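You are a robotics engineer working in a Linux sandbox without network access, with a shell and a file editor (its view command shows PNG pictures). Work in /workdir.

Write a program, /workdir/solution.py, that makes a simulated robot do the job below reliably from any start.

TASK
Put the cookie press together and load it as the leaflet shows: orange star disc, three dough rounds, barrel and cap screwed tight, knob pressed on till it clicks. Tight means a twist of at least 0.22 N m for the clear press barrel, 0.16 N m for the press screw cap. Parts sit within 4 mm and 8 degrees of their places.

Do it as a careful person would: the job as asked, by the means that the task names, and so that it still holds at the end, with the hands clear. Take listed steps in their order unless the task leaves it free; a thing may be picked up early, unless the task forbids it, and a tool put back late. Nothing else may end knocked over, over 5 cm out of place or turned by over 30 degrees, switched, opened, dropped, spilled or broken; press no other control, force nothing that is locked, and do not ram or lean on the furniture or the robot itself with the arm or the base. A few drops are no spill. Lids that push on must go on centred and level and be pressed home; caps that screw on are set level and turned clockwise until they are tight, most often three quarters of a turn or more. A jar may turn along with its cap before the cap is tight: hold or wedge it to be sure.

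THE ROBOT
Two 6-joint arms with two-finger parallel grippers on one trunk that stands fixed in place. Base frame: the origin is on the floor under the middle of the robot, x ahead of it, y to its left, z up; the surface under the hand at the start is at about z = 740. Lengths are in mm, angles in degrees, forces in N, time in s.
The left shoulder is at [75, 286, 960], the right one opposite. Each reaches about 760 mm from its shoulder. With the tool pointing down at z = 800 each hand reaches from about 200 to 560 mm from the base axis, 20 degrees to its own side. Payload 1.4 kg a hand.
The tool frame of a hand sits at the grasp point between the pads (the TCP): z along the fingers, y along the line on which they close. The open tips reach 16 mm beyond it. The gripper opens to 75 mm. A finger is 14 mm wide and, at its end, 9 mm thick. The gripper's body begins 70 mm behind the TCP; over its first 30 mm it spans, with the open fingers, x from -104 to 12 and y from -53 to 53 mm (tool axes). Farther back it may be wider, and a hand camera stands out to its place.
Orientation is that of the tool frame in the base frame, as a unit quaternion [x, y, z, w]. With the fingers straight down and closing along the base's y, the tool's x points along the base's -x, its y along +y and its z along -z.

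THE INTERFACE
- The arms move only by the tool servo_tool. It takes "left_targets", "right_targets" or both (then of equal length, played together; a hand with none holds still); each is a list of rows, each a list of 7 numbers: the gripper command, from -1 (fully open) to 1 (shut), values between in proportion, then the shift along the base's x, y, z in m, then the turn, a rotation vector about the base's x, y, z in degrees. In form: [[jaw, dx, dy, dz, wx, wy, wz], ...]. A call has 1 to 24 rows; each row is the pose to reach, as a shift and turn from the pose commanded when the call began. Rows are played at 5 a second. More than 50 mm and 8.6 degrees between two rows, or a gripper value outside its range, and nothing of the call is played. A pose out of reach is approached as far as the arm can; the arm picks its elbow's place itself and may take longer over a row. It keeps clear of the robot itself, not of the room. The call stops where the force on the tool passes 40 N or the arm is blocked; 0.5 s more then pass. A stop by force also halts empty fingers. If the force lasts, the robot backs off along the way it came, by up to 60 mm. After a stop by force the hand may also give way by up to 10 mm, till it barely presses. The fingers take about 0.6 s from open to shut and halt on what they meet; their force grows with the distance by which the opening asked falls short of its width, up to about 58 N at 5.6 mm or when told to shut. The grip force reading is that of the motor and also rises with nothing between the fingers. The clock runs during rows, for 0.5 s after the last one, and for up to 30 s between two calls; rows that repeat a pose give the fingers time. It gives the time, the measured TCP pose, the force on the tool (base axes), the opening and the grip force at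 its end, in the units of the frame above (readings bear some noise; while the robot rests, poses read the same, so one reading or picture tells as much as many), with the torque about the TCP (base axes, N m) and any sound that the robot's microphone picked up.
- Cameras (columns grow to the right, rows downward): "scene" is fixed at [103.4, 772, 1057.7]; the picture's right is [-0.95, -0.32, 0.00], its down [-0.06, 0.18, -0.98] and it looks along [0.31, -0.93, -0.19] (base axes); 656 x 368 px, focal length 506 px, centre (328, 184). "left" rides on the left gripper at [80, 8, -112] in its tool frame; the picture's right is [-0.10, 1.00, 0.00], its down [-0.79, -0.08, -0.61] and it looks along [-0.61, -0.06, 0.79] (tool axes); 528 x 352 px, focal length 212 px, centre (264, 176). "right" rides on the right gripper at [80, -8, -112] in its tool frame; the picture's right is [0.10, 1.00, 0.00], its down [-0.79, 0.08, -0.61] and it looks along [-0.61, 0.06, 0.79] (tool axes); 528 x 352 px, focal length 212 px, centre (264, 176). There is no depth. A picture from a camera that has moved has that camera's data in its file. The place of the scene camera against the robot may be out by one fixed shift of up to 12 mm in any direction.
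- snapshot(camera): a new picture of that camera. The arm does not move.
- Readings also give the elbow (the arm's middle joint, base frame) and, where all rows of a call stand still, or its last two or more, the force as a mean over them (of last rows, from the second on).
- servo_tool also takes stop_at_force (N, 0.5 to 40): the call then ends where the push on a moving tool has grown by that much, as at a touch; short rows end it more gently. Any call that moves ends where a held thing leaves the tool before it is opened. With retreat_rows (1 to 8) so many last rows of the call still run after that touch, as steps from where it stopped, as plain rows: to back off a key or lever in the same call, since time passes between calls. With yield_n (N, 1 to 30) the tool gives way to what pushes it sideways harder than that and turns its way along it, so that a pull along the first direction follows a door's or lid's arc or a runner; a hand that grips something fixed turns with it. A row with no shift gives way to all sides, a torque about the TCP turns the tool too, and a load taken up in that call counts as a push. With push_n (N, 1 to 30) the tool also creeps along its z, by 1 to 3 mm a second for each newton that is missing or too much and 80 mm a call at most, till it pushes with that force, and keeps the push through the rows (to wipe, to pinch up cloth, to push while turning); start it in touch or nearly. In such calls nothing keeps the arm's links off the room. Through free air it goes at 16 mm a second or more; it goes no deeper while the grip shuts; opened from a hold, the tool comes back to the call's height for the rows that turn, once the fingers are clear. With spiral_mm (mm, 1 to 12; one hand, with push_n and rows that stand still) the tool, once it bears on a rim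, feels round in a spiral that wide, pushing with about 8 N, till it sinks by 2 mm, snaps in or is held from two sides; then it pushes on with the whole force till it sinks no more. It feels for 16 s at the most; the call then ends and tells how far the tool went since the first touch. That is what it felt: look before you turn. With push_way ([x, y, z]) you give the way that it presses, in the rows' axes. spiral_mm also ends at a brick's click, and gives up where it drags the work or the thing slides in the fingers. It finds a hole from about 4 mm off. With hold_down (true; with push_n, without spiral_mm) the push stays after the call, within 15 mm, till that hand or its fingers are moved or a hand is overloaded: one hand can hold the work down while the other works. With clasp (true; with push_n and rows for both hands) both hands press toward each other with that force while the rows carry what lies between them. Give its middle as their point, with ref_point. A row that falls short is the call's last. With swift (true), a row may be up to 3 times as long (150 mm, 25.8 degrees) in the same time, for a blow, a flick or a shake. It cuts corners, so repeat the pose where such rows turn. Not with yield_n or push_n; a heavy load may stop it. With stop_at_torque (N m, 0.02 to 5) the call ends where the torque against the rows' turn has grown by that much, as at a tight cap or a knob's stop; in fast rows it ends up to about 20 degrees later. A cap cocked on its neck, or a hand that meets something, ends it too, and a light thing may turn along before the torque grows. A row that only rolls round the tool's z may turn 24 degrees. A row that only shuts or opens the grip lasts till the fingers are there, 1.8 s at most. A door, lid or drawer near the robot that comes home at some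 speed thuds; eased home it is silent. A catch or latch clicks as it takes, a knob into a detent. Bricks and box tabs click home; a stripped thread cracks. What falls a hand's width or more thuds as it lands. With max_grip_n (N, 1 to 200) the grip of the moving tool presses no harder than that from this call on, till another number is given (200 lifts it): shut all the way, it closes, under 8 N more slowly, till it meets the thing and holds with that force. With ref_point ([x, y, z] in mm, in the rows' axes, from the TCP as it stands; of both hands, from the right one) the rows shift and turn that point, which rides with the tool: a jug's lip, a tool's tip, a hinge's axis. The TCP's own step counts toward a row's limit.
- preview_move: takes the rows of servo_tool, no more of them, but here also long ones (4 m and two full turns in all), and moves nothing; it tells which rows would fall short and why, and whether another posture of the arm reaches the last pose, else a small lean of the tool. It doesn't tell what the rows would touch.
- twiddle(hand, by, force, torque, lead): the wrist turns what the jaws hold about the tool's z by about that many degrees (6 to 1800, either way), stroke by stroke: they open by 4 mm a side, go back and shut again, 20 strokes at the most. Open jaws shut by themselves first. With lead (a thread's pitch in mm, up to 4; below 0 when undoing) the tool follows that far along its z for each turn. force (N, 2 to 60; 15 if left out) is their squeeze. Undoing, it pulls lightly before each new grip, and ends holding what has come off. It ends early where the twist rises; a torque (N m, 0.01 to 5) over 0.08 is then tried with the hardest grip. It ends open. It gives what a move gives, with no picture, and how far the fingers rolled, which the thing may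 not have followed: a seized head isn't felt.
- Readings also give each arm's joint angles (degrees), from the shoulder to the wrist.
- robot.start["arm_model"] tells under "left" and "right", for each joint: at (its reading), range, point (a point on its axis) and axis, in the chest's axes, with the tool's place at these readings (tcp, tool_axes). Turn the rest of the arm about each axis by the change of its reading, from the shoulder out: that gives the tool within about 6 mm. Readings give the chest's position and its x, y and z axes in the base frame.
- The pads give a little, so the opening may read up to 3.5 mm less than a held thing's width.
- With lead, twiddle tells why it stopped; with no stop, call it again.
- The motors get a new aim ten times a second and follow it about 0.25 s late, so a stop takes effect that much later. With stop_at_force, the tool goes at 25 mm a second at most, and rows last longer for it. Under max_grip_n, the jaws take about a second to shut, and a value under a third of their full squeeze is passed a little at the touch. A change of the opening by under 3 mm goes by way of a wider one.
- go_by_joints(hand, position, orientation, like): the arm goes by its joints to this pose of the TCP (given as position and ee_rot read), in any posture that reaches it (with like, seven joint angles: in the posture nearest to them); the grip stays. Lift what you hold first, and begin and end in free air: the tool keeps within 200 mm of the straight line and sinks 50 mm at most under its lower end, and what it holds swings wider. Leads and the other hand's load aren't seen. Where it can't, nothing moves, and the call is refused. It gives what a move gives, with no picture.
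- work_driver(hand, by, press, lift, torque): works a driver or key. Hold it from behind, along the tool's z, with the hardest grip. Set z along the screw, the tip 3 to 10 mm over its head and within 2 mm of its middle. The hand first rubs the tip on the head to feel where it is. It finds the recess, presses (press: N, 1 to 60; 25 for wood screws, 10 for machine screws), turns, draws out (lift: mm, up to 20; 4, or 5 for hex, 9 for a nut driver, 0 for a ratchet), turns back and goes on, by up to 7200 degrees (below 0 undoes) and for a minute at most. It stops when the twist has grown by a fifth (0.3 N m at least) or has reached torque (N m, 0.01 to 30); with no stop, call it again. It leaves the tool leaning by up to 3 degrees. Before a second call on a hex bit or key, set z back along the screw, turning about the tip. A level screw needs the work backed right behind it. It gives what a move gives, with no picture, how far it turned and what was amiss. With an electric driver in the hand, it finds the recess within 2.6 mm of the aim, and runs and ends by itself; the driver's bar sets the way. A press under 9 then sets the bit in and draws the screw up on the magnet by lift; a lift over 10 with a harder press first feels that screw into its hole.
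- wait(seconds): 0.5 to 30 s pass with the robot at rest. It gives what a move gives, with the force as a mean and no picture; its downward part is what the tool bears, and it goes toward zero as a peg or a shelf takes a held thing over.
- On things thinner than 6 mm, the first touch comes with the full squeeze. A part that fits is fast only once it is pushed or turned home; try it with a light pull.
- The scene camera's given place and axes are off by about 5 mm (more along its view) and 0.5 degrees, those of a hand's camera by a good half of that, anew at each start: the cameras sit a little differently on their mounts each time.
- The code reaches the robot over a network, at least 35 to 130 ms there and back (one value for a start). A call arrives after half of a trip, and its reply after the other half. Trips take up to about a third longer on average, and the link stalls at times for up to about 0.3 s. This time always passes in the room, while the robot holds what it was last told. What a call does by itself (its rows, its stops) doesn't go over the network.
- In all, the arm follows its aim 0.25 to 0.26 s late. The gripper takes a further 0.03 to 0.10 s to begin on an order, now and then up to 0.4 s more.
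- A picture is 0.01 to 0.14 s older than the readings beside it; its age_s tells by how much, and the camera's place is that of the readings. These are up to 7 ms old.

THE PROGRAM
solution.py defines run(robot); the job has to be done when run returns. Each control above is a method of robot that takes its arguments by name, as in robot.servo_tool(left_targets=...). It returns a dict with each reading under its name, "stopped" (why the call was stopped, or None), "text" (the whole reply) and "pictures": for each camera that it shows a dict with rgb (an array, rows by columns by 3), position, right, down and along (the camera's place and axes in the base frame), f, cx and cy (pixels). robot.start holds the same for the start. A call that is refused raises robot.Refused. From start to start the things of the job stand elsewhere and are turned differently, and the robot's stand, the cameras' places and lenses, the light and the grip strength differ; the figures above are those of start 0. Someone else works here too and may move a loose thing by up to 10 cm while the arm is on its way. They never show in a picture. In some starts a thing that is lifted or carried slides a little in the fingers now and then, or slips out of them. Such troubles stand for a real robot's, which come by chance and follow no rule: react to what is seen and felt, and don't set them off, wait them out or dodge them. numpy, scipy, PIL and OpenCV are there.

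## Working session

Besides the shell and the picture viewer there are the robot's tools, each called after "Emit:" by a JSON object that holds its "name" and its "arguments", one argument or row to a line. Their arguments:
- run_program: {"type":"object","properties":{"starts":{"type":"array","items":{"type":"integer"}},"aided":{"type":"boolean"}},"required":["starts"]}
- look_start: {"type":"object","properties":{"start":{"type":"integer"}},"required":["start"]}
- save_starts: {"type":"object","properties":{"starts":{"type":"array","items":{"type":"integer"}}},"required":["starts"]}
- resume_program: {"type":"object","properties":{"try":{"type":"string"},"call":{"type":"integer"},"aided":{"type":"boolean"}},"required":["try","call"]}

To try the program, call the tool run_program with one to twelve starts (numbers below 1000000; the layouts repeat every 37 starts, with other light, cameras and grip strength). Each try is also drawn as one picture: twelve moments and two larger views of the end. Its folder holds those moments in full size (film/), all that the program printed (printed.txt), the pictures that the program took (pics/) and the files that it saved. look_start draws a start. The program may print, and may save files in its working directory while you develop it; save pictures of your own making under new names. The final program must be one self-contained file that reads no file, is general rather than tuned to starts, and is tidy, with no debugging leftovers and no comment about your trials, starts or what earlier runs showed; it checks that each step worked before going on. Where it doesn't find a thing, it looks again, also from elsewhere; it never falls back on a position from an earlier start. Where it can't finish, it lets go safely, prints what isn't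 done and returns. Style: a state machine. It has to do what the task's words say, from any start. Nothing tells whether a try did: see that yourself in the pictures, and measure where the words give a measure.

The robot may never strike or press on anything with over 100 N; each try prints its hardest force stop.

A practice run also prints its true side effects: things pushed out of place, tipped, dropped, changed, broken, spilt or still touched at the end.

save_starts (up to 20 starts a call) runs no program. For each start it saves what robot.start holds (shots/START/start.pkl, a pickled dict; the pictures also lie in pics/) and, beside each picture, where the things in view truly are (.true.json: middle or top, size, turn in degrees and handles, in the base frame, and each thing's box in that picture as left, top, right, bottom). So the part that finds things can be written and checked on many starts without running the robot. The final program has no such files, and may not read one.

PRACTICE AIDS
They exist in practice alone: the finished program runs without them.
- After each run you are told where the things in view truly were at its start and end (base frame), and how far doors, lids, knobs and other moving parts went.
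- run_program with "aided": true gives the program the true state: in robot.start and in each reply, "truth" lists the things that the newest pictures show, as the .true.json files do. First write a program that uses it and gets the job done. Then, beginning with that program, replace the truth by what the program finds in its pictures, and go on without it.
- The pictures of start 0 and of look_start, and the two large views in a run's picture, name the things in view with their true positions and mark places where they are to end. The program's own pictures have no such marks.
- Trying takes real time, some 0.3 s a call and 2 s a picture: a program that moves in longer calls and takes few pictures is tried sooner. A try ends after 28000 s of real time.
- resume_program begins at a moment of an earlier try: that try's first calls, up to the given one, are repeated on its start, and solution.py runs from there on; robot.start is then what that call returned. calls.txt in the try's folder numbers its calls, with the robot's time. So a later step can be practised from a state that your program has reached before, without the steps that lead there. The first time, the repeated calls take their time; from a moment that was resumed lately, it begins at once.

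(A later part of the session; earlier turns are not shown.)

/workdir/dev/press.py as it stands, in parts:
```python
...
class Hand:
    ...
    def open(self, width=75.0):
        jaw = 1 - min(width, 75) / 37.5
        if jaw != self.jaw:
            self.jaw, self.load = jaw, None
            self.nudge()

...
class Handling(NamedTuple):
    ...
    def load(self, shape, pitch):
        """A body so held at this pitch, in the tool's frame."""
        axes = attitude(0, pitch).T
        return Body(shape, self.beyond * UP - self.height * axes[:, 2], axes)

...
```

```bash
cd /workdir; cat src/e_hands.py src/f_plan.py
```

```text
# ---------------------------------------------------------------- moving the arms

def steps_between(a, b, step, angle=7.0):
    """Into how many rows the way between two poses has to be cut."""
    return 1 + int(max(np.linalg.norm(b[0] - a[0]) / step, np.linalg.norm(turn_of(b[1] @ a[1].T)) / angle))


class Link:
    """The robot, its latest readings and the sounds that it has heard."""

    def __init__(self, robot):
        self.robot, self.now, self.heard = robot, robot.start, ""

    def servo(self, **arguments):
        try:
            self.now = self.robot.servo_tool(**arguments)
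        except self.robot.Refused as refusal:
            raise Trouble(f"a move was refused ({refusal})") from refusal
        self.heard += str(self.now.get("heard", ""))
        return self.now


class Hand:
    """An arm with its gripper and camera.

    load is the body that it holds, in the tool's frame; lost is where the last one slipped out.
    """

    def __init__(self, link, name, side):
        self.link, self.name, self.side, self.arm = link, name, side, Kinematics(side)
        self.jaw, self.load, self.lost, self.white = -1.0, None, None, None
        tcp, axes = self.told_pose
        eye, eye_axes = camera_pose(link.now["pictures"][name])
        self.told_mount = (eye - tcp) @ axes, axes.T @ eye_axes
        self.eye = self.told_mount[0]

    def reading(self, name):
        return np.array(self.link.now[f"{self.name}_{name}"], float)

    @property
    def width(self):
        return float(self.reading("gripper_width"))

    @property
    def told_pose(self):
        return self.reading("position"), Rotation.from_quat(self.reading("ee_rot")).as_matrix()

    @property
    def q(self):
        q = self.arm.joints(*self.told_pose)
        return np.delete(self.reading("joint angles"), 2) if q is None else q

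    @property
    def pose(self):
        return self.arm.true_pose(self.q)

    @property
    def carried(self):
        return self.load.placed(*self.pose)

    def facing(self, point, swing=0.0, pitch=0.0):
        """Tool axes at a point, swung from the direction in which the arm reaches out to it."""
        return attitude(bearing(point - self.arm.base) + swing, pitch)

    def reaches(self, tcp, axes, slack=2.0):
        """The joint angles for a pose, or None if it is too near the arm's limits."""
        q = self.arm.solve(tcp, axes, 2)
        return q if self.arm.slack(q) >= slack else None

    def aim(self, tcp, axes):
        """What the readings will say at a true pose."""
        q = self.arm.solve(tcp, axes)
        if self.arm.slack(q) < -2:
            raise Trouble(f"the {self.name} arm can't reach far enough")
        return self.arm.chain(q)[:2]

    def servo(self, moves, **options):
        """Play rows of a shift and a turn; False if the call was stopped."""
        rows = [[float(v) for v in (self.jaw, *np.divide(shift, 1000), *spin)] for shift, spin in moves]
        stopped = self.link.servo(**{f"{self.name}_targets": rows}, **options)["stopped"]
        if self.load is not None and (self.width < 3 or "left the tool" in (stopped or "")):
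            self.lost, self.load = self.carried, None
            raise Trouble(f"the {self.name} hand lost its load")
        return not stopped

    def play(self, poses, **options):
        """Go through poses as the readings tell them, which also takes out the arm's lag so far."""
        for first in range(0, len(poses), 22):
            tcp, axes = self.told_pose
            moves = [(p - tcp, turn_of(a @ axes.T)) for p, a in poses[first:first + 22]]
            if not self.servo(moves, **options):
                return False
        return True

    def nudge(self, shift=(0, 0, 0), spin=(0, 0, 0), rows=1, rest=0, **options):
        """Shift and turn from the commanded pose, then stand still for some rows."""
        shares = [k / rows for k in range(1, rows + 1)] + [1] * rest
        return self.servo([(np.multiply(shift, s), np.multiply(spin, s)) for s in shares], **options)

    def glide(self, tcp, axes, step=15.0, **options):
        """Go straight to a pose."""
        start, goal = self.told_pose, self.aim(tcp, axes)
        spin = turn_of(goal[1] @ start[1].T)
        shares = np.linspace(0, 1, steps_between(start, goal, step) + 1)[1:]
        poses = [(start[0] + s * (goal[0] - start[0]), turn(s * spin) @ start[1]) for s in shares]
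        return self.play(poses + [goal], **options)

    def settle(self, tcp, axes, within=0.5):
        """Come to rest right at a pose, always from the same side so that friction acts alike."""
        goal = self.aim(tcp, axes)
        detour = goal[0] + self.facing(tcp) @ [0, 3, -3], goal[1]
        for _ in range(4):
            if apart(self.told_pose[0], goal[0]) < within and abs(self.told_pose[0][2] - goal[0][2]) < 1.5:
                return
            self.play([detour, detour, goal, goal])

    def follow(self, way):
        """Go along joint angles."""
        poses = [self.arm.chain(q)[:2] for q in way]
        if not self.play(poses + poses[-1:]):
            raise Trouble(f"the {self.name} arm was stopped on its way")

    def sink(self, depth, force=5.0):
        """Feel downward, by about this depth at most, till the tool bears on something."""
        tcp, axes = self.pose
        way = self.aim(tcp - depth * UP, axes)[0] - self.aim(tcp, axes)[0]
        push = {"push_n": force, "push_way": list(way / np.linalg.norm(way))}
        height, rows = tcp[2], min(23, int(depth / 4))
        while height > tcp[2] - depth - 8:
            self.nudge(rest=rows, **push)
            before, height, rows = height, self.pose[0][2], 2
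            if before - height < 1.5:
                return

    def withdraw(self, distance):
        """Go back and up, as far as the arm reaches."""
        tcp, axes = self.pose
        for share, way in itertools.product((1, 0.75, 0.5, 0.25), (UP - axes[:, 2], -axes[:, 2])):
            goal = tcp + share * distance * way / np.linalg.norm(way)
            if self.reaches(goal, axes, 0) is not None:
                self.glide(goal, axes, 10)
                return

    def grip(self, force):
        self.jaw = 1.0
        self.nudge(rest=1, max_grip_n=force)

    def open(self, width=75.0):
        jaw = 1 - min(width, 75) / 37.5
        if jaw != self.jaw:
            self.jaw, self.load = jaw, None
            self.nudge()

    def look(self):
        view = View(self, self.link.robot.snapshot(camera=self.name)["pictures"][self.name])
        if self.white is not None:
            view.balance()
        return view

    def inspect_load(self):
        """Take a picture and see in it how the load sits in the fingers."""
        view = self.look()
        x, y, z = view.tool.T
        before = self.load.placed(view.tcp, view.tool)
        body, _ = view.fit(before, np.vstack([shifts((x, 5), (y, 1.5), (z, 5)), leans((y, 6))]), held=True)
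        points = before.contour(view.eye)[0]
        moved = body.foot + (points - before.foot) @ before.axes @ body.axes.T
        if np.linalg.norm(view.project(moved) - view.project(points), axis=1).mean() > 1.5:
            self.load = view.load = body.within(view.tcp, view.tool)
        return view

    def calibrate(self, views):
        """Find the camera's place by the fingers, and its white balance by the table."""
        self.eye = self.eye - np.median([view.finger_offset() for view in views], axis=0)
        self.white = np.median([c for c in map(View.table_colour, views) if c is not None], axis=0)
        for view in views:
            view.locate()
            view.balance()


# ---------------------------------------------------------------- planning

# Spheres that enclose a finger (x, z, radius) and the rest of the hand (x, y, z, radius), in tool axes.
FINGER_SPHERES = ([(x, 11, 5) for x in (3, -4)] + [(x, 1, 6) for x in (2, -6, -13)]
                  + [(x, -12, 7) for x in (2, -9, -20)] + [(x, -27, 9) for x in (1, -14, -29)]
                  + [(x, -45, 11) for x in (0, -15, -30, -45)])
BODY_SPHERES = ([(x, y, -79, 20) for x in (-86, -59, -32, -5) for y in (-37, -12, 12, 37)]
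                + [(80, 0, -112, 24), (45, 0, -130, 18), (-44, 0, -130, 48)])

# How far the wrist is wound either way for a stroke of screwing.
WIND = 110.0


class Handling(NamedTuple):
    """How a part is held: at what height, how far beyond the TCP, at what width and how hard."""
    height: float
    beyond: float
    width: float
    force: float

    @property
    def opening(self):
        return min(75.0, self.width + 24)

    def load(self, shape, pitch):
        """A body so held at this pitch, in the tool's frame."""
        axes = attitude(0, pitch).T
        return Body(shape, self.beyond * UP - self.height * axes[:, 2], axes)

    def raised(self, height):
        return self._replace(height=self.height + height, force=200)

    def stretched(self):
        """With the very tips, for a thing at the end of the arm's reach."""
        return self._replace(height=self.height + 1, beyond=self.beyond + 6)


HANDLING = {RING: Handling(14, 9, 58, 40), DISC: Handling(2, 14, 47, 25),
            BARREL: Handling(80, 8, 48, 200), COCOA: Handling(20, 8, 40, 15),
            VANILLA: Handling(20, 8, 40, 15), PLUNGER: Handling(68, 4, 11, 40),
            CAP: Handling(11, 11.5, 58, 40), KNOB: Handling(20, 10, 36, 200)}


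class Grip(NamedTuple):
    """A way to take hold of a thing."""
    hand: Hand
    axes: np.ndarray
    handling: Handling

    def pose(self, body, back=0.0):
        """The tool's pose at the body, or so far back on its way there."""
        way = UP - self.axes[:, 2]
        point = body.foot + body.axes[:, 2] * self.handling.height
        return point - self.axes[:, 2] * self.handling.beyond + back * way / np.linalg.norm(way), self.axes


def pitch_of(load):
    """The tool's pitch at which a load stands upright."""
    return math.degrees(math.atan2(-load.axes[0, 2], -load.axes[2, 2]))


def upright(hand, load, foot, swing):
    """The tool's pose with a load standing upright on a point."""
    axes = hand.facing(foot, swing, pitch_of(load))
    return foot - axes @ load.foot, axes


def spheres(hand, q, width, load=None):
    """Centres and radii of spheres round the fingers, the load, the hand and the forearm, in this order."""
    tcp, axes, (_, elbow, wrist, knuckle) = hand.arm.chain(q)
    local = [(x, side * (width / 2 + r - 1), z, r) for side in (-1, 1) for x, z, r in FINGER_SPHERES]
    for _, radius, low, high in load.shape.solids + load.shape.walls if load else ():
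        local += [(*(load.foot + z * load.axes[:, 2]), radius) for z in np.arange(low + 4, high, 18)]
    local = np.array(local + BODY_SPHERES, float)
    true_tcp, true_axes = hand.arm.true_pose(q)
    links = np.vstack([knuckle, np.linspace(wrist, elbow, 5)]) + true_tcp - tcp
    return np.vstack([true_tcp + local[:, :3] @ true_axes.T, links]), np.append(local[:, 3], [45] * 6)


class Planner:
    """Finds free places, grips and ways among the things of a world."""

    HOVER = 50.0
    SWINGS = sorted(range(-105, 106, 15), key=abs)

    def __init__(self, world):
        self.world, self.grid = world, Grid()
        self.bare, self.leaflet, self.rest = None, math.inf, []

    def map_table(self):
        """Work out where the table is bare, and where the leaflet and the discs' rest stand."""
        world, votes, weights = self.world, 0.0, 0.1
        for view in world.views:
            image, shown = view.overhead(self.grid, TABLE)
            weight = shown * view.nearness(self.grid)
            votes += weight * (((view.tint(image) / np.float32([0.07, 0.07, 0.2])) ** 2).sum(-1) < 1)
            weights += weight
        self.bare = cv2.medianBlur((votes > 0.4 * weights).astype(np.uint8), 3)
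        discs = [t.body.foot for t in world.things if t.kind in (DISC, BLUE, YELLOW)]
        middle = np.abs(self.grid.y) < 150
        ends = (cv2.erode(self.bare, disk(10))[:, middle] * self.grid.x[:, None]).max(0)
        self.leaflet = max(np.percentile(ends, 15) + 10, *(t.body.foot[0] + 40 for t in world.things))
        along = max((a - b for a in discs for b in discs), key=np.linalg.norm)
        along = along / np.linalg.norm(along) if along.any() else AHEAD
        self.rest = [(*(discs[0] + k * along)[:2], 32, TABLE + 10) for k in range(-90, 91, 15)]
        for thing in world.things:
            if thing.kind in PLAIN + (KNOB,):
                away = self.grid.distance_from(thing.body.foot) - thing.body.shape.radius
                if self.bare[(away > 14) & (away < 20)].mean() > 0.88:
                    self.bare[away <= 14] = 1
            if thing.doubt > 1:
                self.ground(thing)

    def ground(self, thing):
        """Take a thing's level for sure where it stands on the bare table, and doubt it elsewhere."""
        under = self.bare[self.grid.distance_from(thing.body.foot) < thing.body.shape.radius + 3]
        thing.doubt = 0.2 if under.size and under.mean() > 0.95 else 4.0
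        if thing.doubt < 1:
            thing.level = thing.body.foot[2] = TABLE

    def obstacles(self, ignore=None):
        """Upright cylinders (x, y, radius, top) round all things but one."""
        columns = [column for body in self.world.others(ignore) for column in body.columns()]
        return np.reshape(self.rest + columns, (-1, 4))

    def room(self, centres, radii, obstacles):
        """The least gap between some spheres and the things or the leaning leaflet."""
        aside = np.hypot(centres[:, :1] - obstacles[:, 0], centres[:, 1:2] - obstacles[:, 1]) - obstacles[:, 2]
        gaps = np.hypot(aside.clip(0), (centres[:, 2:] - obstacles[:, 3]).clip(0)).min(1, initial=999)
        leaflet = self.leaflet + 0.3 * (centres[:, 2] - TABLE) - centres[:, 0]
        return float((np.minimum(gaps, leaflet) - radii).min())

    def room_at(self, hand, poses, width, obstacles):
        """The least gap round a hand over some poses; None if it doesn't reach one of them."""
        least = math.inf
        for pose in poses:
            q = hand.reaches(*pose)
            if q is None:
                return None
            centres, radii = spheres(hand, q, width)
            body = (centres[:, 2] - radii - TABLE)[2 * len(FINGER_SPHERES):].min()
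            least = min(least, body + 8, self.room(centres, radii, obstacles))
        return least

    def grip(self, hand, thing, handling, pitches):
        """The cost and the best of a hand's grips on a thing: steep, straight out and with room to spare."""
        obstacles, best = self.obstacles(thing), (math.inf, None)
        for pitch, swing in itertools.product(pitches, self.SWINGS):
            cost = pitch + abs(swing) / 12
            if cost < best[0]:
                grip = Grip(hand, hand.facing(thing.body.foot, swing, pitch), handling)
                poses = [grip.pose(thing.body, back) for back in (0, self.HOVER, self.HOVER / 2)]
                room = self.room_at(hand, poses, handling.opening, obstacles)
                if room is not None and room > 1:
                    best = cheapest([best, (cost + max(0, 16 - room) ** 2 / 3, grip)])
        return best

    def delivery(self, hand, load, foot, heights, onto=None):
        """The best swing for holding a load upright at these heights over a point; None if there is none."""
        obstacles, best = self.obstacles(onto), (math.inf, None)
        for swing in self.SWINGS:
            if abs(swing) / 12 < best[0]:
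                poses = [upright(hand, load, foot + height * UP, swing) for height in heights]
                room = self.room_at(hand, poses, 70, obstacles)
                if room is not None and room > 1:
                    best = cheapest([best, (abs(swing) / 12 + max(0, 20 - room) ** 2 / 3, swing)])
        return best[1]

    def spot_costs(self, thing, hands):
        """A map of how ill each place suits for standing a thing on, to be worked at by these hands."""
        margin = cv2.distanceTransform(np.pad(self.bare, 1), cv2.DIST_L2, 5)[1:-1, 1:-1] * CELL
        costs = np.where(margin > thing.body.shape.radius + 8, 3 * (60 - margin).clip(0), math.inf)
        for other in self.world.others(thing):
            gap = self.grid.distance_from(other.foot) - other.shape.radius - thing.body.shape.radius
            wanted = 75 if other.shape.height > 50 else 50
            costs += np.where(gap > 18, 2 * (wanted - gap).clip(0), math.inf)
            base = min((hand.arm.base for hand in hands), key=lambda point: apart(point, other.foot))
            if apart(base, other.foot) > 520:
                behind = other.foot + (base - other.foot) * 160 / apart(base, other.foot)
                costs += (120 - self.grid.distance_from(behind)).clip(0) * (apart(base, other.foot) - 520) / 100
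        return costs

    def spot(self, thing, hand):
        """A free place near a thing where this hand can stand it and take it well again."""
        away = self.grid.distance_from(hand.arm.base)
        costs = self.spot_costs(thing, [hand]) + np.where((230 < away) & (away < 600), 0, math.inf)
        costs += 0.3 * self.grid.distance_from(thing.body.foot) + (np.abs(away - 380) - 90).clip(0)
        cell, place = self.grid.peak(-costs)
        if costs[cell] == math.inf:
            raise Trouble(f"there is no free place for the {thing.kind.name}")
        return place

    def site(self, press, hands):
        """Where to build the press, and the hand that can screw on it there."""
        found = []
        for main, helper in (hands, hands[::-1]):
            near, far = (self.grid.distance_from(hand.arm.base) for hand in (main, helper))
            costs = self.spot_costs(press, hands) + np.where((270 < near) & (near < 430) & (far < 620), 0, math.inf)
            costs += 0.6 * (far - 440).clip(0) + 2 * (near - 400).clip(0) + 2 * (330 - near).clip(0)
            costs += 110 * (self.grid.distance_from(press.body.foot) > CELL)
            cell, place = self.grid.peak(-costs)
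            found.append((costs[cell], place, main))
        cost, place, main = cheapest(found)
        if cost == math.inf:
            raise Trouble("there is no free place for the press")
        return place, main

    def meeting(self, hand, holder):
        """Where one hand can turn the lifted press while the other holds its ring, and the holder's pitch."""
        obstacles, best = self.obstacles(), (-math.inf, None)
        for x, y, z in itertools.product(range(280, 441, 40), range(40, 241, 40), (830, 860)):
            place = np.array([x, y * hand.side, z], float)
            poses = [upright(hand, hand.load, place, swing) for swing in (0, WIND, -WIND)]
            if all(hand.reaches(*pose, 4) is not None for pose in poses):
                for pitch in (85, 80):
                    axes = holder.facing(place, 0, pitch)
                    poses = [(place + 12 * UP - back * axes[:, 2], axes) for back in (90, 45, 4)]
                    room = self.room_at(holder, poses, 75, obstacles)
                    if room is not None:
                        merit = 3 * min(room, 30) + pitch - apart(place, hand.pose[0]) / 50
                        best = max(best, (merit, (place, pitch)), key=lambda found: found[0])
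        if best[1] is None:
            raise Trouble("the hands find no place to meet")
        return best[1]

    def way(self, hand, goal):
        """Joint angles, row by row, of the lowest way to a goal that keeps well clear of everything."""
        obstacles, best = self.obstacles(), (-math.inf, None)
        for height in (0, 880, 920, 960, 1000, 1050):
            stops = [hand.q, self.raised(hand, hand.q, height), self.raised(hand, goal, height), goal]
            way = stops[:1]
            for a, b in zip(stops, stops[1:]):
                if a is not b and np.abs(a - b).max() > 0.2:
                    probes = [hand.arm.chain(q)[:2] for q in np.linspace(a, b, 5)]
                    count = max(steps_between(p, q, 8, 1.8) for p, q in zip(probes, probes[1:]))
                    way += list(np.linspace(a, b, count + 1)[1:])
            rooms = []
            for q in way:
                centres, radii = spheres(hand, q, hand.width, hand.load)
                rooms.append(min(self.room(centres, radii, obstacles), (centres[:, 2] - radii).min() - TABLE - 25))
            ramp = 6.0 * np.arange(len(way))
            wanted = np.minimum(np.minimum(rooms[0] + ramp, rooms[-1] + ramp[::-1]), 30)
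            best = max(best, (min(rooms - wanted), way[1:] or [goal]), key=lambda found: found[0])
            if best[0] > -3:
                break
        return best[1]

    @staticmethod
    def raised(hand, q, height):
        """Joint angles with the tool at least this high, drawn in as far as that needs."""
        tcp, axes, _ = hand.arm.chain(q)
        inward = (hand.arm.base - tcp) * [1, 1, 0] / apart(hand.arm.base, tcp)
        for pull in range(0, 300, 15) if tcp[2] < height else ():
            found = hand.arm.joints(tcp + pull * inward + (height - tcp[2]) * UP, axes)
            if hand.arm.slack(found) > 2:
                return found
        return q
```

```bash
cd /workdir; cat src/g_job.py; cat dev/harness.py; cat dev/sum.sh dev/brief.sh
```

```text
# ---------------------------------------------------------------- the job

class Step(NamedTuple):
    """A part's place in the press.

    Heights are those of its foot over the table: where it ends up, where it meets the press when
    it is off centre, and how low it gets in the hand. twist is what it is screwed to, in N m.
    """
    kind: Kind
    seat: float
    mouth: float
    release: float
    twist: float = 0.0


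STEPS = (Step(DISC, 8, 24, 24), Step(BARREL, 13, 24, 17.5, 0.22), Step(COCOA, 13, 108, 98),
         Step(VANILLA, 37, 108, 98), Step(COCOA, 61, 108, 98), Step(PLUNGER, 85, 108, 85),
         Step(CAP, 96, 175, 101, 0.16), Step(KNOB, 165, 175, 165))
PITCHES = range(0, 56, 5)

# Poses of the left hand (x, y, z, yaw, pitch); the right one's are mirrored.
PARK = (230, 390, 1000, 25, 0)
LOOKOUTS = ((330, 300, 990, 0, 0), (400, 260, 980, -5, 30), (470, 130, 930, -100, 15),
            (350, 70, 980, -35, 25), (270, 90, 960, -60, -5), (400, 10, 920, 30, 5), (300, 150, 910, 10, 12))


def mirrored(hand, x, y, z, yaw, pitch):
    return np.array([x, y * hand.side, z], float), attitude(yaw * hand.side, pitch)


class Job:
    """The state machine. Each state is a method that returns the next one."""

    TRIES = 8

    def __init__(self, robot):
        self.link = Link(robot)
        self.hands = Hand(self.link, "left", 1), Hand(self.link, "right", -1)
        self.world = World([hand.arm for hand in self.hands])
        self.planner = Planner(self.world)
        self.hand = self.main = self.hands[1]
        self.press = self.before = self.part = self.carrying = None
        self.stage, self.swing = self.survey, 0.0
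        self.done = self.troubles = self.misses = self.rounds = 0

    @property
    def step(self):
        return STEPS[self.done]

    def run(self, state=None):
        state = state or self.survey
        while state:
            try:
                state = state()
            except Trouble as trouble:
                print(f"{state.__name__}: {trouble}")
                self.troubles += 1
                state = self.recover if self.troubles < self.TRIES else self.give_up

    # ------------------------------------------------------------ getting about and looking

    def other(self, hand):
        return self.hands[hand is self.hands[0]]

    def travel(self, hand, tcp, axes):
        goal = hand.reaches(tcp, axes, -1)
        if goal is None:
            raise Trouble(f"the {hand.name} arm can't reach far enough")
        hand.follow(self.planner.way(hand, goal))

    def park(self, hand):
        self.travel(hand, *mirrored(hand, *PARK))

    def use(self, hand):
        """Go on with this hand, with the other one out of the way."""
        if hand is not self.hand:
            self.park(self.hand)
            self.hand = hand
        return hand

    def scout(self, hand):
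        """Pictures from the lookouts that are clear; each round has other ones."""
        self.use(hand).open()
        shift = 30 * turn(100 * self.rounds * UP)[:, 0] * (self.rounds > 0)
        for lookout in LOOKOUTS:
            tcp, axes = mirrored(hand, *lookout)
            if (self.planner.room_at(hand, [(tcp + shift, axes)], 75, self.planner.obstacles()) or 0) > 25:
                self.travel(hand, tcp + shift, axes)
                yield hand.look()

    def seek(self, thing):
        """Look all over the table for a thing that has left its place."""
        views = []
        self.rounds += 1
        for hand in (self.hand, self.other(self.hand)):
            for view in self.scout(hand):
                views.append(view)
                if len(views) > 1 and self.world.trace(thing, views[-3:]):
                    return
        raise Trouble(f"the {thing.kind.name} is nowhere to be seen")

    def visit(self, thing):
        """A picture of a thing from close above."""
        above = Handling(thing.body.shape.height + 20, 0, 75, 0)
        for hand in (self.hand, self.other(self.hand)):
            _, grip = self.planner.grip(hand, thing, above, PITCHES)
            if grip:
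                self.use(hand).open()
                self.travel(hand, *grip.pose(thing.body, 25))
                break
        return self.hand.look()

    def confirm(self, view, thing):
        """Whether a thing is still at its place; if not, find out where it went."""
        if view.load is None:
            self.world.learn(view)
        before = thing.body
        if self.world.measure(view, thing):
            return apart(before.foot, thing.body.foot) < 5
        if not self.world.trace(thing, [view], 140):
            if view.load is not None:
                raise Trouble(f"the {thing.kind.name} has left its place")
            self.seek(thing)
        self.planner.ground(thing)
        return False

    # ------------------------------------------------------------ handling

    def best_grip(self, thing, handling, place=None, heights=(0, 35)):
        """The best grip of either hand that can also hold a thing upright over this place, or a free one."""
        found = []
        for hand in self.hands:
            goal = self.planner.spot(thing, hand) if place is None else place
            pitches = [pitch for pitch in PITCHES if self.planner.delivery(
                hand, handling.load(thing.kind.shape, pitch), goal, heights, self.press) is not None]
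            cost, grip = self.planner.grip(hand, thing, handling, pitches)
            found.append((cost + 4 * (hand is not self.hand), grip))
        return cheapest(found)[1]

    def press_grip(self):
        """The grip with which the next part can be put into the press."""
        heights = self.step.release, self.step.mouth + 32
        return self.best_grip(self.part, HANDLING[self.step.kind], self.press.body.foot, heights)

    def screwing_grip(self):
        """A grip from straight above on the press's top part, with the wrist wound back."""
        handling = HANDLING[self.step.kind].raised(self.step.seat + 2)
        return Grip(self.main, self.main.facing(self.press.body.foot, WIND), handling)

    def take(self, thing, choose):
        """Grip a thing in the way that choose gives, following it if it is moved meanwhile."""
        for _ in range(6):
            grip = choose()
            if grip is None:
                raise Trouble(f"there is no way to take the {thing.kind.name}")
            hand = self.use(grip.hand)
            hand.open(grip.handling.opening)
            self.travel(hand, *grip.pose(thing.body, Planner.HOVER))
            if self.confirm(hand.look(), thing):
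                break
        else:
            raise Trouble(f"the {thing.kind.name} doesn't stay put")
        self.world.unpin(thing)
        pose = grip.pose(thing.body)
        hand.glide(*grip.pose(thing.body, 28), 12)
        for _ in range(3):
            if hand.glide(*pose, 5, stop_at_force=10) or np.linalg.norm(hand.pose[0] - pose[0]) < 4:
                break
        else:
            raise Trouble(f"the fingers met something on their way to the {thing.kind.name}")
        hand.settle(*pose, within=1.5)
        hand.grip(grip.handling.force)
        if not -4.5 < hand.width - grip.handling.width < 1.5 + thing.doubt:
            raise Trouble(f"the fingers missed the {thing.kind.name}")
        return grip

    def lift(self, thing, grip):
        """See how a thing that was just gripped sits in the fingers, and raise it."""
        hand = grip.hand
        held = thing.body.within(*hand.pose)
        axes = attitude(0, pitch_of(held)).T
        point = (held.foot + grip.handling.height * held.axes[:, 2]) * [1, 0, 1]
        hand.load = Body(held.shape, point - grip.handling.height * axes[:, 2], axes)
        hand.load = hand.look().fit(hand.carried, level_shifts(3), held=True)[0].within(*hand.pose)
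        self.world.things.remove(thing)
        self.carrying = thing
        hand.glide(hand.pose[0] + 12 * UP, grip.axes, 6)
        hand.glide(*grip.pose(thing.body, Planner.HOVER))

    def let_go(self, hand):
        hand.nudge(3 * UP)
        hand.open(hand.width + 26)
        self.carrying = None
        hand.withdraw(Planner.HOVER)

    def set_down(self, place=None):
        """Stand the load on the table, at this place or at a free one close by."""
        hand, thing = self.hand, self.carrying
        thing.body = hand.carried
        place = self.planner.spot(thing, hand) if place is None else place
        swing = self.planner.delivery(hand, hand.load, place, (0, 35))
        if swing is None:
            raise Trouble(f"the {thing.kind.name} can't be set down")
        self.travel(hand, *upright(hand, hand.load, place + 35 * UP, swing))
        hand.inspect_load()
        hand.glide(*upright(hand, hand.load, place + 12 * UP, swing), 8)
        hand.sink(12)
        self.stand(thing, hand.carried.foot)
        self.let_go(hand)
        self.confirm(hand.look(), thing)

    def stand(self, thing, point):
        """Enter a thing as standing on the table under a point."""
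        thing.body = Body(thing.kind.shape, [point[0], point[1], TABLE])
        self.world.things.append(thing)
        self.planner.ground(thing)

    def over_press(self, height):
        return upright(self.hand, self.hand.load, self.press.body.foot + height * UP, self.swing)

    def restack(self, height):
        """Have the press's shape show the step's part at this height."""
        self.world.unpin(self.press)
        self.press.kind = self.before.topped(self.step.kind, height)
        self.press.body = Body(self.press.kind.shape, self.press.body.foot)

    # ------------------------------------------------------------ states

    def survey(self):
        """Look over the table with both hands and find all the parts."""
        for hand in self.hands:
            views = list(self.scout(hand))
            hand.calibrate(views)
            self.world.views += views
        self.rounds += 1
        self.world.take_stock()
        missing = [kind.name for kind in self.world.missing() if kind not in (BLUE, YELLOW)]
        if missing:
            raise Trouble(f"not found: {', '.join(missing)}")
        self.planner.map_table()
        self.press = next(thing for thing in self.world.things if thing.kind is RING)
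        self.stage = self.place_ring
        return self.stage

    def place_ring(self):
        """Have the ring stand where both hands can work at it."""
        ring = self.press
        place, self.main = self.planner.site(ring, self.hands)
        if apart(place, ring.body.foot) > 2 * CELL:
            self.lift(ring, self.take(ring, lambda: self.best_grip(ring, HANDLING[RING], place)))
            self.set_down(place)
        self.stage = self.fetch
        return self.stage

    def fetch(self):
        """Pick up the next part."""
        parts = [thing for thing in self.world.things if thing.kind is self.step.kind]
        self.part = min(parts, key=lambda thing: apart(thing.body.foot, self.press.body.foot))
        self.before, self.misses = self.press.kind, 0
        if self.part.doubt > 1 or self.press_grip() is None:
            return self.relocate
        self.lift(self.part, self.take(self.part, self.press_grip))
        return self.line_up

    def relocate(self):
        """Move a part that stands unevenly or far out to a place where it can be gripped well."""
        part, handling = self.part, HANDLING[self.step.kind]
        self.lift(part, self.take(
            part, lambda: self.best_grip(part, handling) or self.best_grip(part, handling.stretched())))
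        self.set_down()
        return self.fetch

    def line_up(self):
        """Hold the part just over the press, centred on it by the camera."""
        hand, step, press = self.hand, self.step, self.press
        for gap in (32, 24, 16):
            self.swing = self.planner.delivery(hand, hand.load, press.body.foot, (step.release, step.mouth + gap), press)
            if self.swing is not None:
                break
        else:
            raise Trouble(f"the {step.kind.name} can't be brought to the press")
        self.travel(hand, *self.over_press(step.mouth + gap))
        if not self.confirm(hand.inspect_load(), press):
            self.misses += 1
            if self.misses > 4:
                raise Trouble("the press doesn't stay put")
            return self.line_up
        hand.glide(*self.over_press(step.mouth + 6), 5)
        hand.settle(*self.over_press(step.mouth + 6))
        return self.insert

    def insert(self):
        """Let the part sink into its place, and tell by how low it gets whether it has gone in."""
        hand, step = self.hand, self.step
        self.world.unpin(self.press)
        self.link.heard = ""
        hand.sink(step.mouth + 6 - step.release)
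        if step.kind is KNOB and hand.carried.foot[2] - TABLE < step.mouth - 1:
            hand.sink(5, 14)
        height = hand.carried.foot[2] - TABLE
        if height < step.release + 4 or "snap" in self.link.heard:
            self.let_go(hand)
            return self.inspect
        hand.glide(*self.over_press(step.mouth + 14), 6)
        self.misses += 1
        if self.misses > 2:
            raise Trouble(f"the {step.kind.name} doesn't go in")
        return self.line_up

    def inspect(self):
        """See that the part has gone to its place."""
        step = self.step
        view = self.hand.look()
        self.restack(step.release if step.twist else step.seat)
        self.confirm(view, self.press)
        self.stage = self.run_down if step.twist else self.advance
        return self.stage

    def run_down(self):
        """Screw the part most of the way down while the press stands on the table."""
        for _ in range(2):
            hand = self.take(self.press, self.screwing_grip).hand
            for _ in range(2):
                hand.nudge(spin=-WIND * UP, rows=13, push_n=8, push_way=list(-UP))
            self.let_go(hand)
        self.restack(self.step.seat + 1)
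        self.stage = self.tighten
        return self.stage

    def tighten(self):
        """Lift the press, hold its ring with the other hand and turn the part till it is tight."""
        hand, holder = self.main, self.other(self.main)
        self.lift(self.press, self.take(self.press, self.screwing_grip))
        site = self.press.body.foot
        place, pitch = self.planner.meeting(hand, holder)
        self.travel(hand, *upright(hand, hand.load, place, WIND))
        hand.inspect_load()
        self.hold_ring(holder, hand.carried, pitch)
        tight = self.twist(hand)
        self.free_ring(holder)
        if tight:
            self.restack(self.step.seat)
            self.stage = self.advance
        self.set_down(site)
        if not tight:
            raise Trouble(f"the {self.step.kind.name} isn't tight yet")
        return self.stage

    def hold_ring(self, holder, press, pitch):
        ring = press.foot + 12 * UP
        axes = holder.facing(ring, 0, pitch)
        holder.open()
        self.world.things.append(Thing(self.press.kind, press))
        try:
            self.travel(holder, ring - 90 * axes[:, 2], axes)
        finally:
            self.world.things.pop()
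        holder.glide(ring - 50 * axes[:, 2], axes)
        holder.look()
        holder.glide(ring - 4 * axes[:, 2], axes, 8, stop_at_force=10)
        holder.settle(ring - 4 * axes[:, 2], axes, within=1.5)
        holder.grip(200)
        if not -4.5 < holder.width - HANDLING[RING].width < 1.5:
            raise Trouble("the fingers missed the ring")

    def free_ring(self, holder):
        holder.open()
        tcp, axes = holder.pose
        holder.glide(tcp - 86 * axes[:, 2], axes)
        self.park(holder)

    def twist(self, hand):
        """Turn clockwise as far as the wrist goes; True once the torque is well past the step's."""
        def left():
            return WIND + hand.side * hand.q[5]

        friction = 0.0
        while left() > 5:
            angle = min(66.0, left())
            if not hand.nudge(spin=-angle * UP, rows=int(angle / 3), stop_at_torque=0.15):
                break
            friction = np.clip(hand.reading("torque")[2], 0.05, 0.2)
        while left() > -4:
            hand.nudge(spin=-2.5 * UP, rest=1)
            if hand.reading("torque")[2] > self.step.twist + 0.25 + max(friction, 0.05):
                return True
        return False

    def advance(self):
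        self.done, self.troubles = self.done + 1, 0
        self.stage = self.fetch if self.done < len(STEPS) else self.finish
        return self.stage

    def finish(self):
        self.park(self.hand)

    def recover(self):
        """Free the hands, stand on the table what they hold, find what they lost and try again."""
        hand, holder = self.hand, self.other(self.hand)
        if apart(holder.pose[0], hand.pose[0]) < 150:
            self.free_ring(holder)
        if hand.load is not None:
            self.set_down()
        elif self.carrying:
            thing, self.carrying = self.carrying, None
            self.stand(thing, hand.lost.foot)
            hand.withdraw(Planner.HOVER)
            hand.open()
            self.confirm(hand.look(), thing)
        else:
            hand.open(hand.width + 26)
            hand.withdraw(Planner.HOVER)
        if self.press:
            self.confirm(self.visit(self.press), self.press)
        return self.stage

    def give_up(self):
        print("not done:", ", ".join(step.kind.name for step in STEPS[self.done:]))


def run(robot):
    Job(robot).run()
import sys,time,pickle,copy,functools,traceback; sys.path.insert(0,'/workdir/dev')
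import press as P
from press import *
np.set_printoptions(precision=1,suppress=True,linewidth=200)
NAMES={'orange disc':'orange','blue disc':'blue cl','yellow disc':'yellow fl','cocoa round':'cocoa','vanilla round':'vanilla','knob':'press knob','cap':'screw cap','ring':'foot ring','plunger':'plunger','barrel':'barrel','press':'foot ring'}
class S: n=0;t=0;truth=[];job=None;state='';recs=[];f=None;calls=[];seen=[]
def log(*a): print(f'{S.n} t{S.t:.0f}',*a,file=S.f,flush=True)
def true_of(name,near):
    T=[t for t in S.truth if NAMES[name] in t['name']]
    return min(T,key=lambda t:np.linalg.norm(np.array(t['centre'])-near)) if T else None
def show(t): return 'none' if t is None else f"{[int(x) for x in t['centre']]} y{t.get('yaw',0):.0f} T{t.get('tilt')} z{t['foot_top_z'][0]:.0f}"
class Rec:
    def __init__(s,r): s.r=r;s.start=r.start;s.Refused=r.Refused
    def __getattr__(s,n):
        def g(**k):
            o=getattr(s.r,n)(**k);S.n+=1;S.t=o.get('t',S.t)
            if o.get('truth'): S.truth=o['truth']
            S.calls.append((S.n,S.state,n,k,{a:b for a,b in o.items() if a not in('pictures','text')}))
            if n=='servo_tool':
                S.job.link.now=o
                h='left' if 'left_targets' in k else 'right';opt={a:b for a,b in k.items() if 'targets' not in a and a!='push_way'}
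                ex={a:b for a,b in o.items() if a in('heard',) or 'since' in a}
                if o['stopped'] or ex or set(opt)-{'stop_at_force'} or S.state in('insert','tighten'):
                    H=S.job.hands[h=='right'];p,R=H.pose
                    log('   .',h[0],opt,'foot' if H.load else 'tcp',H.carried.foot if H.load else p,'yaw%.0f'%bearing([R[1,1],-R[0,1]]),'F',H.reading('wrist_force'),'Tz',o[h+'_torque'][2],'w',H.width,(o['stopped'] or '')[:90],ex or '')
            return o
        return g
def slim(v):
    v=copy.copy(v);v.name=v.hand.name;v.hand=None;v.sightings=[];return v
def hook(cls,name):
    def deco(f):
        old=getattr(cls,name);new=lambda *a,**k:f(old,*a,**k);new.__name__=new.__qualname__=name;setattr(cls,name,new)
    return deco
def part_name():
    J=S.job;return (J.carrying or J.press).kind.name
@hook(World,'measure')
def _(old,W,view,thing,*a):
    prior=thing.body;r=old(W,view,thing,*a);t=true_of(thing.kind.name,thing.body.middle)
    q=W.match(view,thing.kind,thing.body,1,W.others(thing))[1]
    S.recs.append(dict(tag='measure',n=S.n,state=S.state,done=S.job.done,kind=thing.kind,prior=prior,body=thing.body,others=W.others(thing),truth=S.truth,ok=r))
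    s=''
    if view.load is not None and t:
        b=view.load.placed(view.tcp,view.tool);u=true_of(part_name(),b.middle)
        if u:
            e=(b.middle-thing.body.foot)-(np.array(u['centre'])-[*t['centre'][:2],740]);a=view.tool[:,1]
            s=f"ERR {part_name()[:3]} {view.hand.name[0]} out {e@np.cross(a,UP):.1f} side {e@a:.1f} z {e[2]:.1f} pitch {pitch_of(view.load):.0f} T{u['tilt']}"
    log('  measure',thing.kind.name,r,'q%.2f'%q,thing.body.foot,'moved',thing.body.foot-prior.foot,'true',show(t),s)
    return r
@hook(Hand,'inspect_load')
def _(old,H,*a):
    prior=H.load;v=old(H,*a);b=H.load
    S.recs.append(dict(tag='load',n=S.n,state=S.state,done=S.job.done,prior=prior,body=b,truth=S.truth))
    if b is not prior: log('  LOAD',b.foot,'d',b.middle-prior.middle,'pitch %.1f d%.1f'%(pitch_of(b),pitch_of(b)-pitch_of(prior)),'w',H.width,'true',show(true_of(part_name(),H.carried.middle)))
    return v
@hook(Hand,'look')
def _(old,H):
    v=old(H);S.seen.append((dict(tag='look',n=S.n,state=S.state,done=S.job.done,truth=S.truth,press=S.job.press and (S.job.press.kind,S.job.press.body)),v,v.load))
    return v
@hook(Hand,'settle')
def _(old,H,tcp,axes,**k):
    n=S.n;e=H.pose[0]-tcp;r=old(H,tcp,axes,**k);log('  settle',e,'->',H.pose[0]-tcp,S.n-n,'calls');return r
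@hook(Hand,'sink')
def _(old,H,*a,**k):
    r=old(H,*a,**k)
    if H.load: log('  SUNK',part_name(),'to %.1f'%(H.carried.foot[2]-740),'want',S.job.step.release if S.state=='insert' else 0)
    return r
@hook(World,'trace')
def _(old,W,thing,*a):
    r=old(W,thing,*a);log('  TRACE',thing.kind.name,r,thing.body.foot,'true',show(true_of(thing.kind.name,thing.body.middle)));return r
STATES=[n for n in vars(Job)][list(vars(Job)).index('survey'):]
def dump(J):
    rb,J.link.robot=J.link.robot,None;rg=[(v.rgb,v.free) for v in J.world.views]
    for v in J.world.views: v.rgb=v.free=None
    pickle.dump(J,open(f'job_{S.n}.pkl','wb'));J.link.robot=rb
    for v,(a,b) in zip(J.world.views,rg): v.rgb,v.free=a,b
for name in STATES:
    if callable(getattr(Job,name)) and getattr(Job,name).__code__.co_argcount==1:
        def f(old,J,name=name):
            S.state=name
            if name!='advance': log(name.upper(),J.step.kind.name if J.done<len(STEPS) else '')
            if name in('fetch','tighten','run_down','recover','place_ring','finish'): dump(J)
            if name=='fetch' and J.done>=S.until: return None
            try: return old(J)
            except Trouble as e: log('TROUBLE',e);raise
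        hook(Job,name)(f)
def go(robot,until=99,resume=None,state=None,n=0):
    S.f=open('log.txt','w');S.until=until;rb=Rec(robot);S.n=n
    try:
        if resume:
            J=pickle.load(open(resume,'rb'));J.link.robot=rb;J.link.now=robot.start;S.job=J;J.run(getattr(J,state))
        else: J=S.job=Job(rb);J.run()
        log('END',J.done);print('done',J.done,'t',S.t,'cpu %.0f'%time.process_time())
    except Exception: traceback.print_exc(file=S.f);S.f.flush();print(traceback.format_exc()[-600:])
    finally:
        for r,v,_ in S.seen:
            w=slim(v);w.rgb=cv2.imencode('.png',w.rgb)[1];w.free=cv2.imencode('.png',w.free)[1];S.recs.append(dict(r,view=w))
        pickle.dump((S.recs,S.calls),open('recs.pkl','wb'))
# sh dev/sum.sh runs... : one short digest for each try
for r in "$@"; do for d in /workdir/runs/${r}*; do echo "== $(basename $d): $(tail -1 $d/log.txt)"
grep -o "ERR.*" $d/log.txt | awk '{k=($4=="out")?0:1; printf "%s/%s(%s,%s,%s) ", substr($2,1,3),$(3+k),$(5+k),$(7+k),$(9+k)} END {print ""}'
grep "SUNK" $d/log.txt | awk '{printf "%s %.1f  ", substr($4,1,3), $(NF-2)-$NF} END {print ""}'
grep "TROUBLE\|TRACE\|LOAD\|RELOC\|Error\|left the tool\|crack" $d/log.txt | sed -e 's/  */ /g' | cut -c1-140 | head -${N:-14}
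done; done
# sh dev/brief.sh run from to : compact log lines between call numbers
awk -v a=$2 -v b=$3 '$1>=a && $1<=b' /workdir/runs/$1/log.txt | grep -v settle | sed -e 's/  */ /g' -e "s/'stop_at_force'/sf/;s/'stop_at_torque'/st/;s/'max_grip_n'/g/;s/'push_n'/p/;s/ {}//;s/measure //;s/stopped in row/stop/" | cut -c1-${4:-175}
```

```bash
cd /workdir; cat > tmp/chk23.py <<'E'
import pickle,numpy as np,cv2
np.set_printoptions(precision=1,suppress=True,linewidth=200)
out=pickle.load(open('runs/023_start7/out.pkl','rb'))
ims=[]
for i,(tag,t,q,p,tr) in enumerate(out):
    ref=out[(i//5)*5+4][3]
    a=cv2.cvtColor(p['rgb'],cv2.COLOR_RGB2GRAY);b=cv2.cvtColor(ref['rgb'],cv2.COLOR_RGB2GRAY)
    pts=cv2.goodFeaturesToTrack(b[:170],60,0.03,8)
    n,st,_=cv2.calcOpticalFlowPyrLK(b,a,pts,None,winSize=(21,21),maxLevel=4)
    d=(n-pts)[st>0]
    print(tag,round(t,2),np.array(q),np.array(p['position']),np.array(p['along'])*57.3,p.get('age_s'),'flow',np.median(d,0),np.percentile(d[:,1],[20,80]))
    if i%5 in(0,4): ims.append(p['rgb'])
m=np.vstack([np.hstack(ims[2*k:2*k+2]) for k in range(3)]);cv2.imwrite('tmp/m.png',m[...,::-1])
E
python3 tmp/chk23.py
```

```text
out 129.9 [25.7 68.   0.  24.6 83.6 89.6 -3.1] [424.8 140.4 970.1] [ 31.3 -21.3 -43. ] 0.027 flow [ -0.9 -19.7] [-28.4  -5. ]
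out 129.9 [25.7 68.   0.  24.6 83.6 89.6 -3.1] [424.9 140.3 973.4] [ 31.8 -21.5 -42.6] 0.037 flow [ -2.4 -22.6] [-32.5 -16.1]
out 129.9 [25.7 68.   0.  24.6 83.6 89.6 -3.1] [426.  139.8 974.7] [ 32.3 -21.8 -42. ] 0.028 flow [ -2.1 -24.1] [-30.  -15.6]
out 129.9 [25.7 68.   0.  24.6 83.6 89.6 -3.1] [426.5 139.4 975.2] [ 32.6 -21.9 -41.7] 0.051 flow [ -1.3 -24.4] [-33.3  -2.7]
out rest 132.9 [25.7 63.6  0.  27.5 80.  89.5 -3.1] [427.7 138.8 985.6] [ 34.8 -23.  -39.3] 0.052 flow [0. 0.] [0. 0.]
back 136.2 [ 14.8  31.3   0.  102.1  51.3  89.9  -3. ] [299.7 251.6 941.4] [ 28.5 -13.1 -47.9] 0.022 flow [-0.  36.1] [32.3 41.4]
back 136.2 [ 14.8  31.3   0.  102.1  51.3  89.9  -3. ] [299.  251.6 941.1] [ 28.3 -13.  -48.1] 0.046 flow [-0.  33.4] [29.6 38. ]
back 136.2 [ 14.8  31.3   0.  102.1  51.3  89.9  -3. ] [297.5 251.9 940.8] [ 28.1 -12.9 -48.2] 0.046 flow [ 0.1 30.9] [23.6 38.1]
back 136.2 [ 14.8  31.3   0.  102.1  51.3  89.9  -3. ] [297.3 251.9 940.8] [ 28.  -12.9 -48.3] 0.037 flow [-0.3 27.1] [22.7 34.2]
back rest 139.2 [ 14.9  31.5   0.  102.   51.1  89.9  -3. ] [299.5 251.4 941.2] [ 28.6 -13.1 -47.9] 0.027 flow [0. 0.] [0. 0.]
smooth 143.1 [25.7 66.8  0.  25.3 82.6 89.7 -3.1] [426.2 140.1 975.3] [ 32.6 -21.8 -41.8] 0.043 flow [-4.3 -7. ] [-39.2   8.3]
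smooth 143.1 [25.7 66.8  0.  25.3 82.6 89.7 -3.1] [426.3 140.1 975.3] [ 32.6 -21.8 -41.7] 0.033 flow [-2.4 -6.6] [-36.1  11.5]
smooth 143.1 [25.7 66.8  0.  25.3 82.6 89.7 -3.1] [426.3 140.1 975.2] [ 32.6 -21.8 -41.8] 0.044 flow [-0.2 -6.3] [-37.3   5.7]
smooth 143.1 [25.7 66.8  0.  25.3 82.6 89.7 -3.1] [426.4 140.1 975.2] [ 32.6 -21.8 -41.7] 0.034 flow [ -1.8 -23.8] [-35.6   2.7]
smooth rest 146.0 [25.7 66.7  0.  25.7 82.4 89.7 -3.1] [425.8 140.1 974.1] [ 32.4 -21.7 -42. ] 0.025 flow [0. 0.] [0. 0.]
```

View /workdir/tmp/m.png

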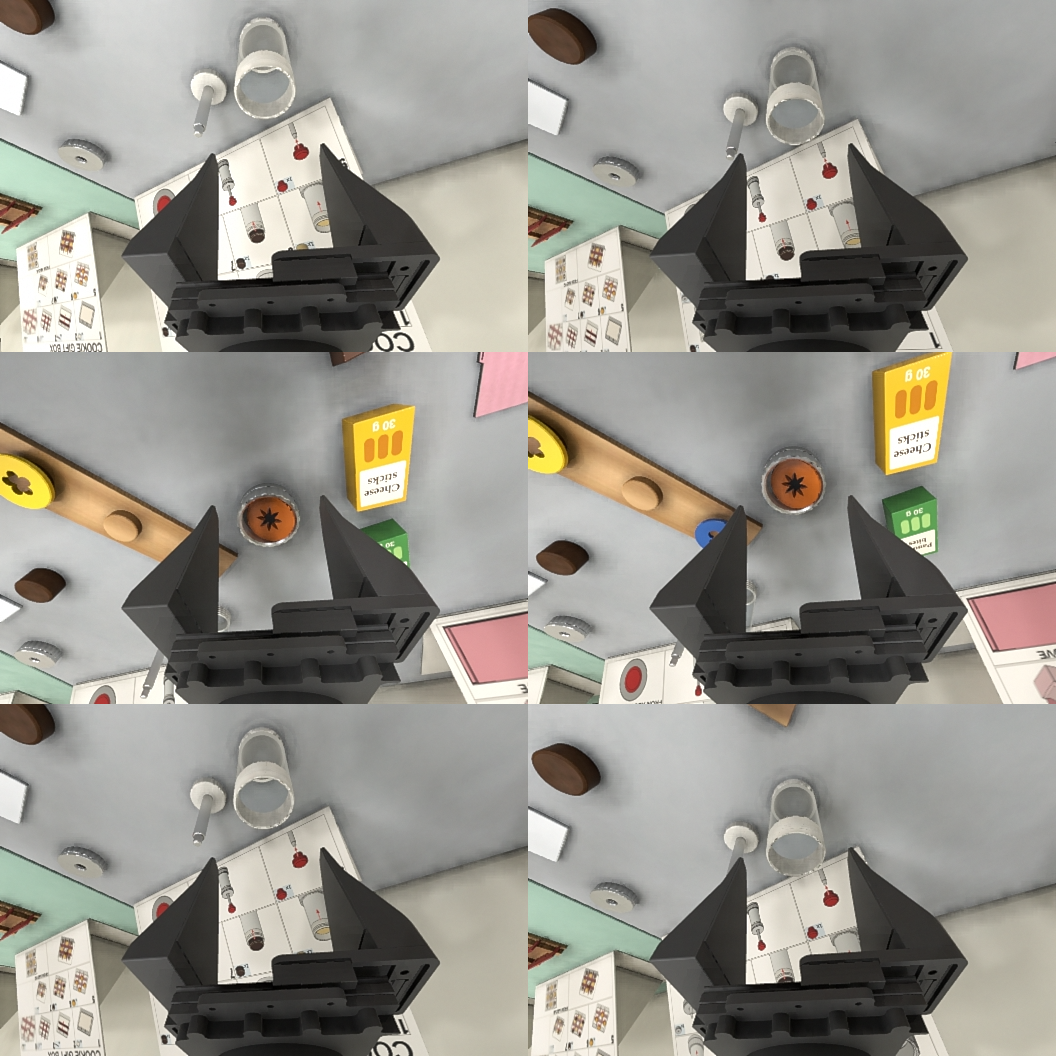

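```bash
cd /workdir; cat dev/lag.py; cat dev/seq.py; cat dev/show.py; head -80 runs/022_start7/calls.txt | tail -14 | cut -c1-200
```

```text
import sys,pickle,numpy as np
np.set_printoptions(precision=1,suppress=True,linewidth=200)
for run in sys.argv[1:]:
    R,C=pickle.load(open(f'/workdir/runs/{run}/recs.pkl','rb'))
    for h in('left','right'):
        out=[];prev=None
        for n,st,name,k,o in C:
            if h+'_position' not in o: continue
            p=np.array(o[h+'_position']);mine=h+'_targets' in k
            if prev is not None:
                if mine and not o['stopped'] and 'push_n' not in k:
                    d=p-prev-np.array(k[h+'_targets'][-1][1:4])*1000;out.append((round(float(np.linalg.norm(d)),1),n,len(k[h+'_targets'])))
            prev=p
        a=np.array([x[0] for x in out]);print(run,h,len(a),'median %.1f p90 %.1f'%(np.median(a),np.percentile(a,90)),sorted(out)[-7:])
import sys,pickle,numpy as np
np.set_printoptions(precision=1,suppress=True,linewidth=200)
run=sys.argv[1];R,C=pickle.load(open(f'/workdir/runs/{run}/recs.pkl','rb'));want=set()
for a in sys.argv[2:]: lo,hi=map(int,a.split('-'));want|=set(range(lo,hi+1))
prev={}
for n,st,name,k,o in C:
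    for h in('left','right'):
        if h+'_position' not in o: continue
        p=np.array(o[h+'_position'])
        if n in want and h+'_targets' in k:
            T=np.array(k[h+'_targets']);print(n,st,h[0],len(T),'t%.1f'%o['t'],'shift',T[-1,1:4]*1000,'spin',T[-1,4:],'miss',p-prev[h]-T[-1,1:4]*1000,'F',np.array(o[h+'_wrist_force']),'w',o[h+'_gripper_width'],{a:b for a,b in k.items() if 'targ' not in a and 'way' not in a} or '','STOP' if o['stopped'] else '')
        prev[h]=p
"""python3 dev/show.py run n1 n2 ... : crops of the recorded views with fitted contours"""
import sys,pickle; sys.path.insert(0,'/workdir/dev')
from press import *
def load(run):
    R,C=pickle.load(open(f'/workdir/runs/{run}/recs.pkl','rb'));V={}
    for r in R:
        if r['tag']=='look': v=V[r['n']]=r['view'];v.rgb=cv2.imdecode(v.rgb,-1);v.free=cv2.imdecode(v.free,-1)
    for r in R: r['view']=V.get(r['n'])
    return R,C
def crop(v,bodies,centre=None,half=70,scale=3,label=''):
    c=v.project(bodies[0].middle if centre is None else centre)
    M=np.float32([[scale,0,-(c[0]-half-.5)*scale-.5],[0,scale,-(c[1]-half-.5)*scale-.5]])
    im=cv2.warpAffine(v.rgb[...,::-1],M,(int(2*half*scale),)*2,flags=cv2.INTER_CUBIC)
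    for b,col in zip(bodies,[(0,255,0),(255,0,255),(0,255,255)]):
        for p in (v.project(b.contour(v.eye)[0])-c+half)*scale: 
            x,y=int(p[0]),int(p[1])
            if 0<=x<im.shape[1]-1 and 0<=y<im.shape[0]-1: im[y:y+2,x:x+1]=col
    cv2.putText(im,label,(3,14),0,.5,(0,0,255),1);return im
def sheet(ims,cols=4):
    cols=min(cols,len(ims));ims=ims+[ims[0]*0]*(-len(ims)%cols);cv2.imwrite('/workdir/tmp/m.png',np.vstack([np.hstack(ims[i:i+cols]) for i in range(0,len(ims),cols)]))
if __name__=='__main__':
    ims=[];full=False
    for a in sys.argv[1:]:
        if a=='full': full=True;continue
        if 'start' in a: R=load(a)[0];run=a;continue
        rs=[r for r in R if r['n']==int(a)];v=rs[0]['view']
        bs=[r['body'] if r['tag']=='measure' else r['body'].placed(v.tcp,v.tool) for r in rs if 'body' in r][::-1]
        if full: ims.append(v.rgb[...,::-1].copy());cv2.putText(ims[-1],f"{run[-7:]} {a}",(3,14),0,.5,(0,0,255),1)
        else: ims.append(crop(v,bs,None if bs else v.tcp+v.tool[:,2]*30,label=f"{run[-7:]} {a} {rs[0]['state']}",half=65,scale=2.5))
    sheet(ims,2 if full else 4)
67 122.8 s servo_tool
68 124.6 s servo_tool
69 124.7 s snapshot
70 126.1 s servo_tool
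71 129.2 s servo_tool
72 129.2 s snapshot
73 130.9 s servo_tool
74 133.9 s servo_tool
75 134.0 s snapshot
76 135.8 s servo_tool
77 135.9 s snapshot
78 139.7 s servo_tool
79 139.8 s snapshot
80 141.6 s servo_tool
```

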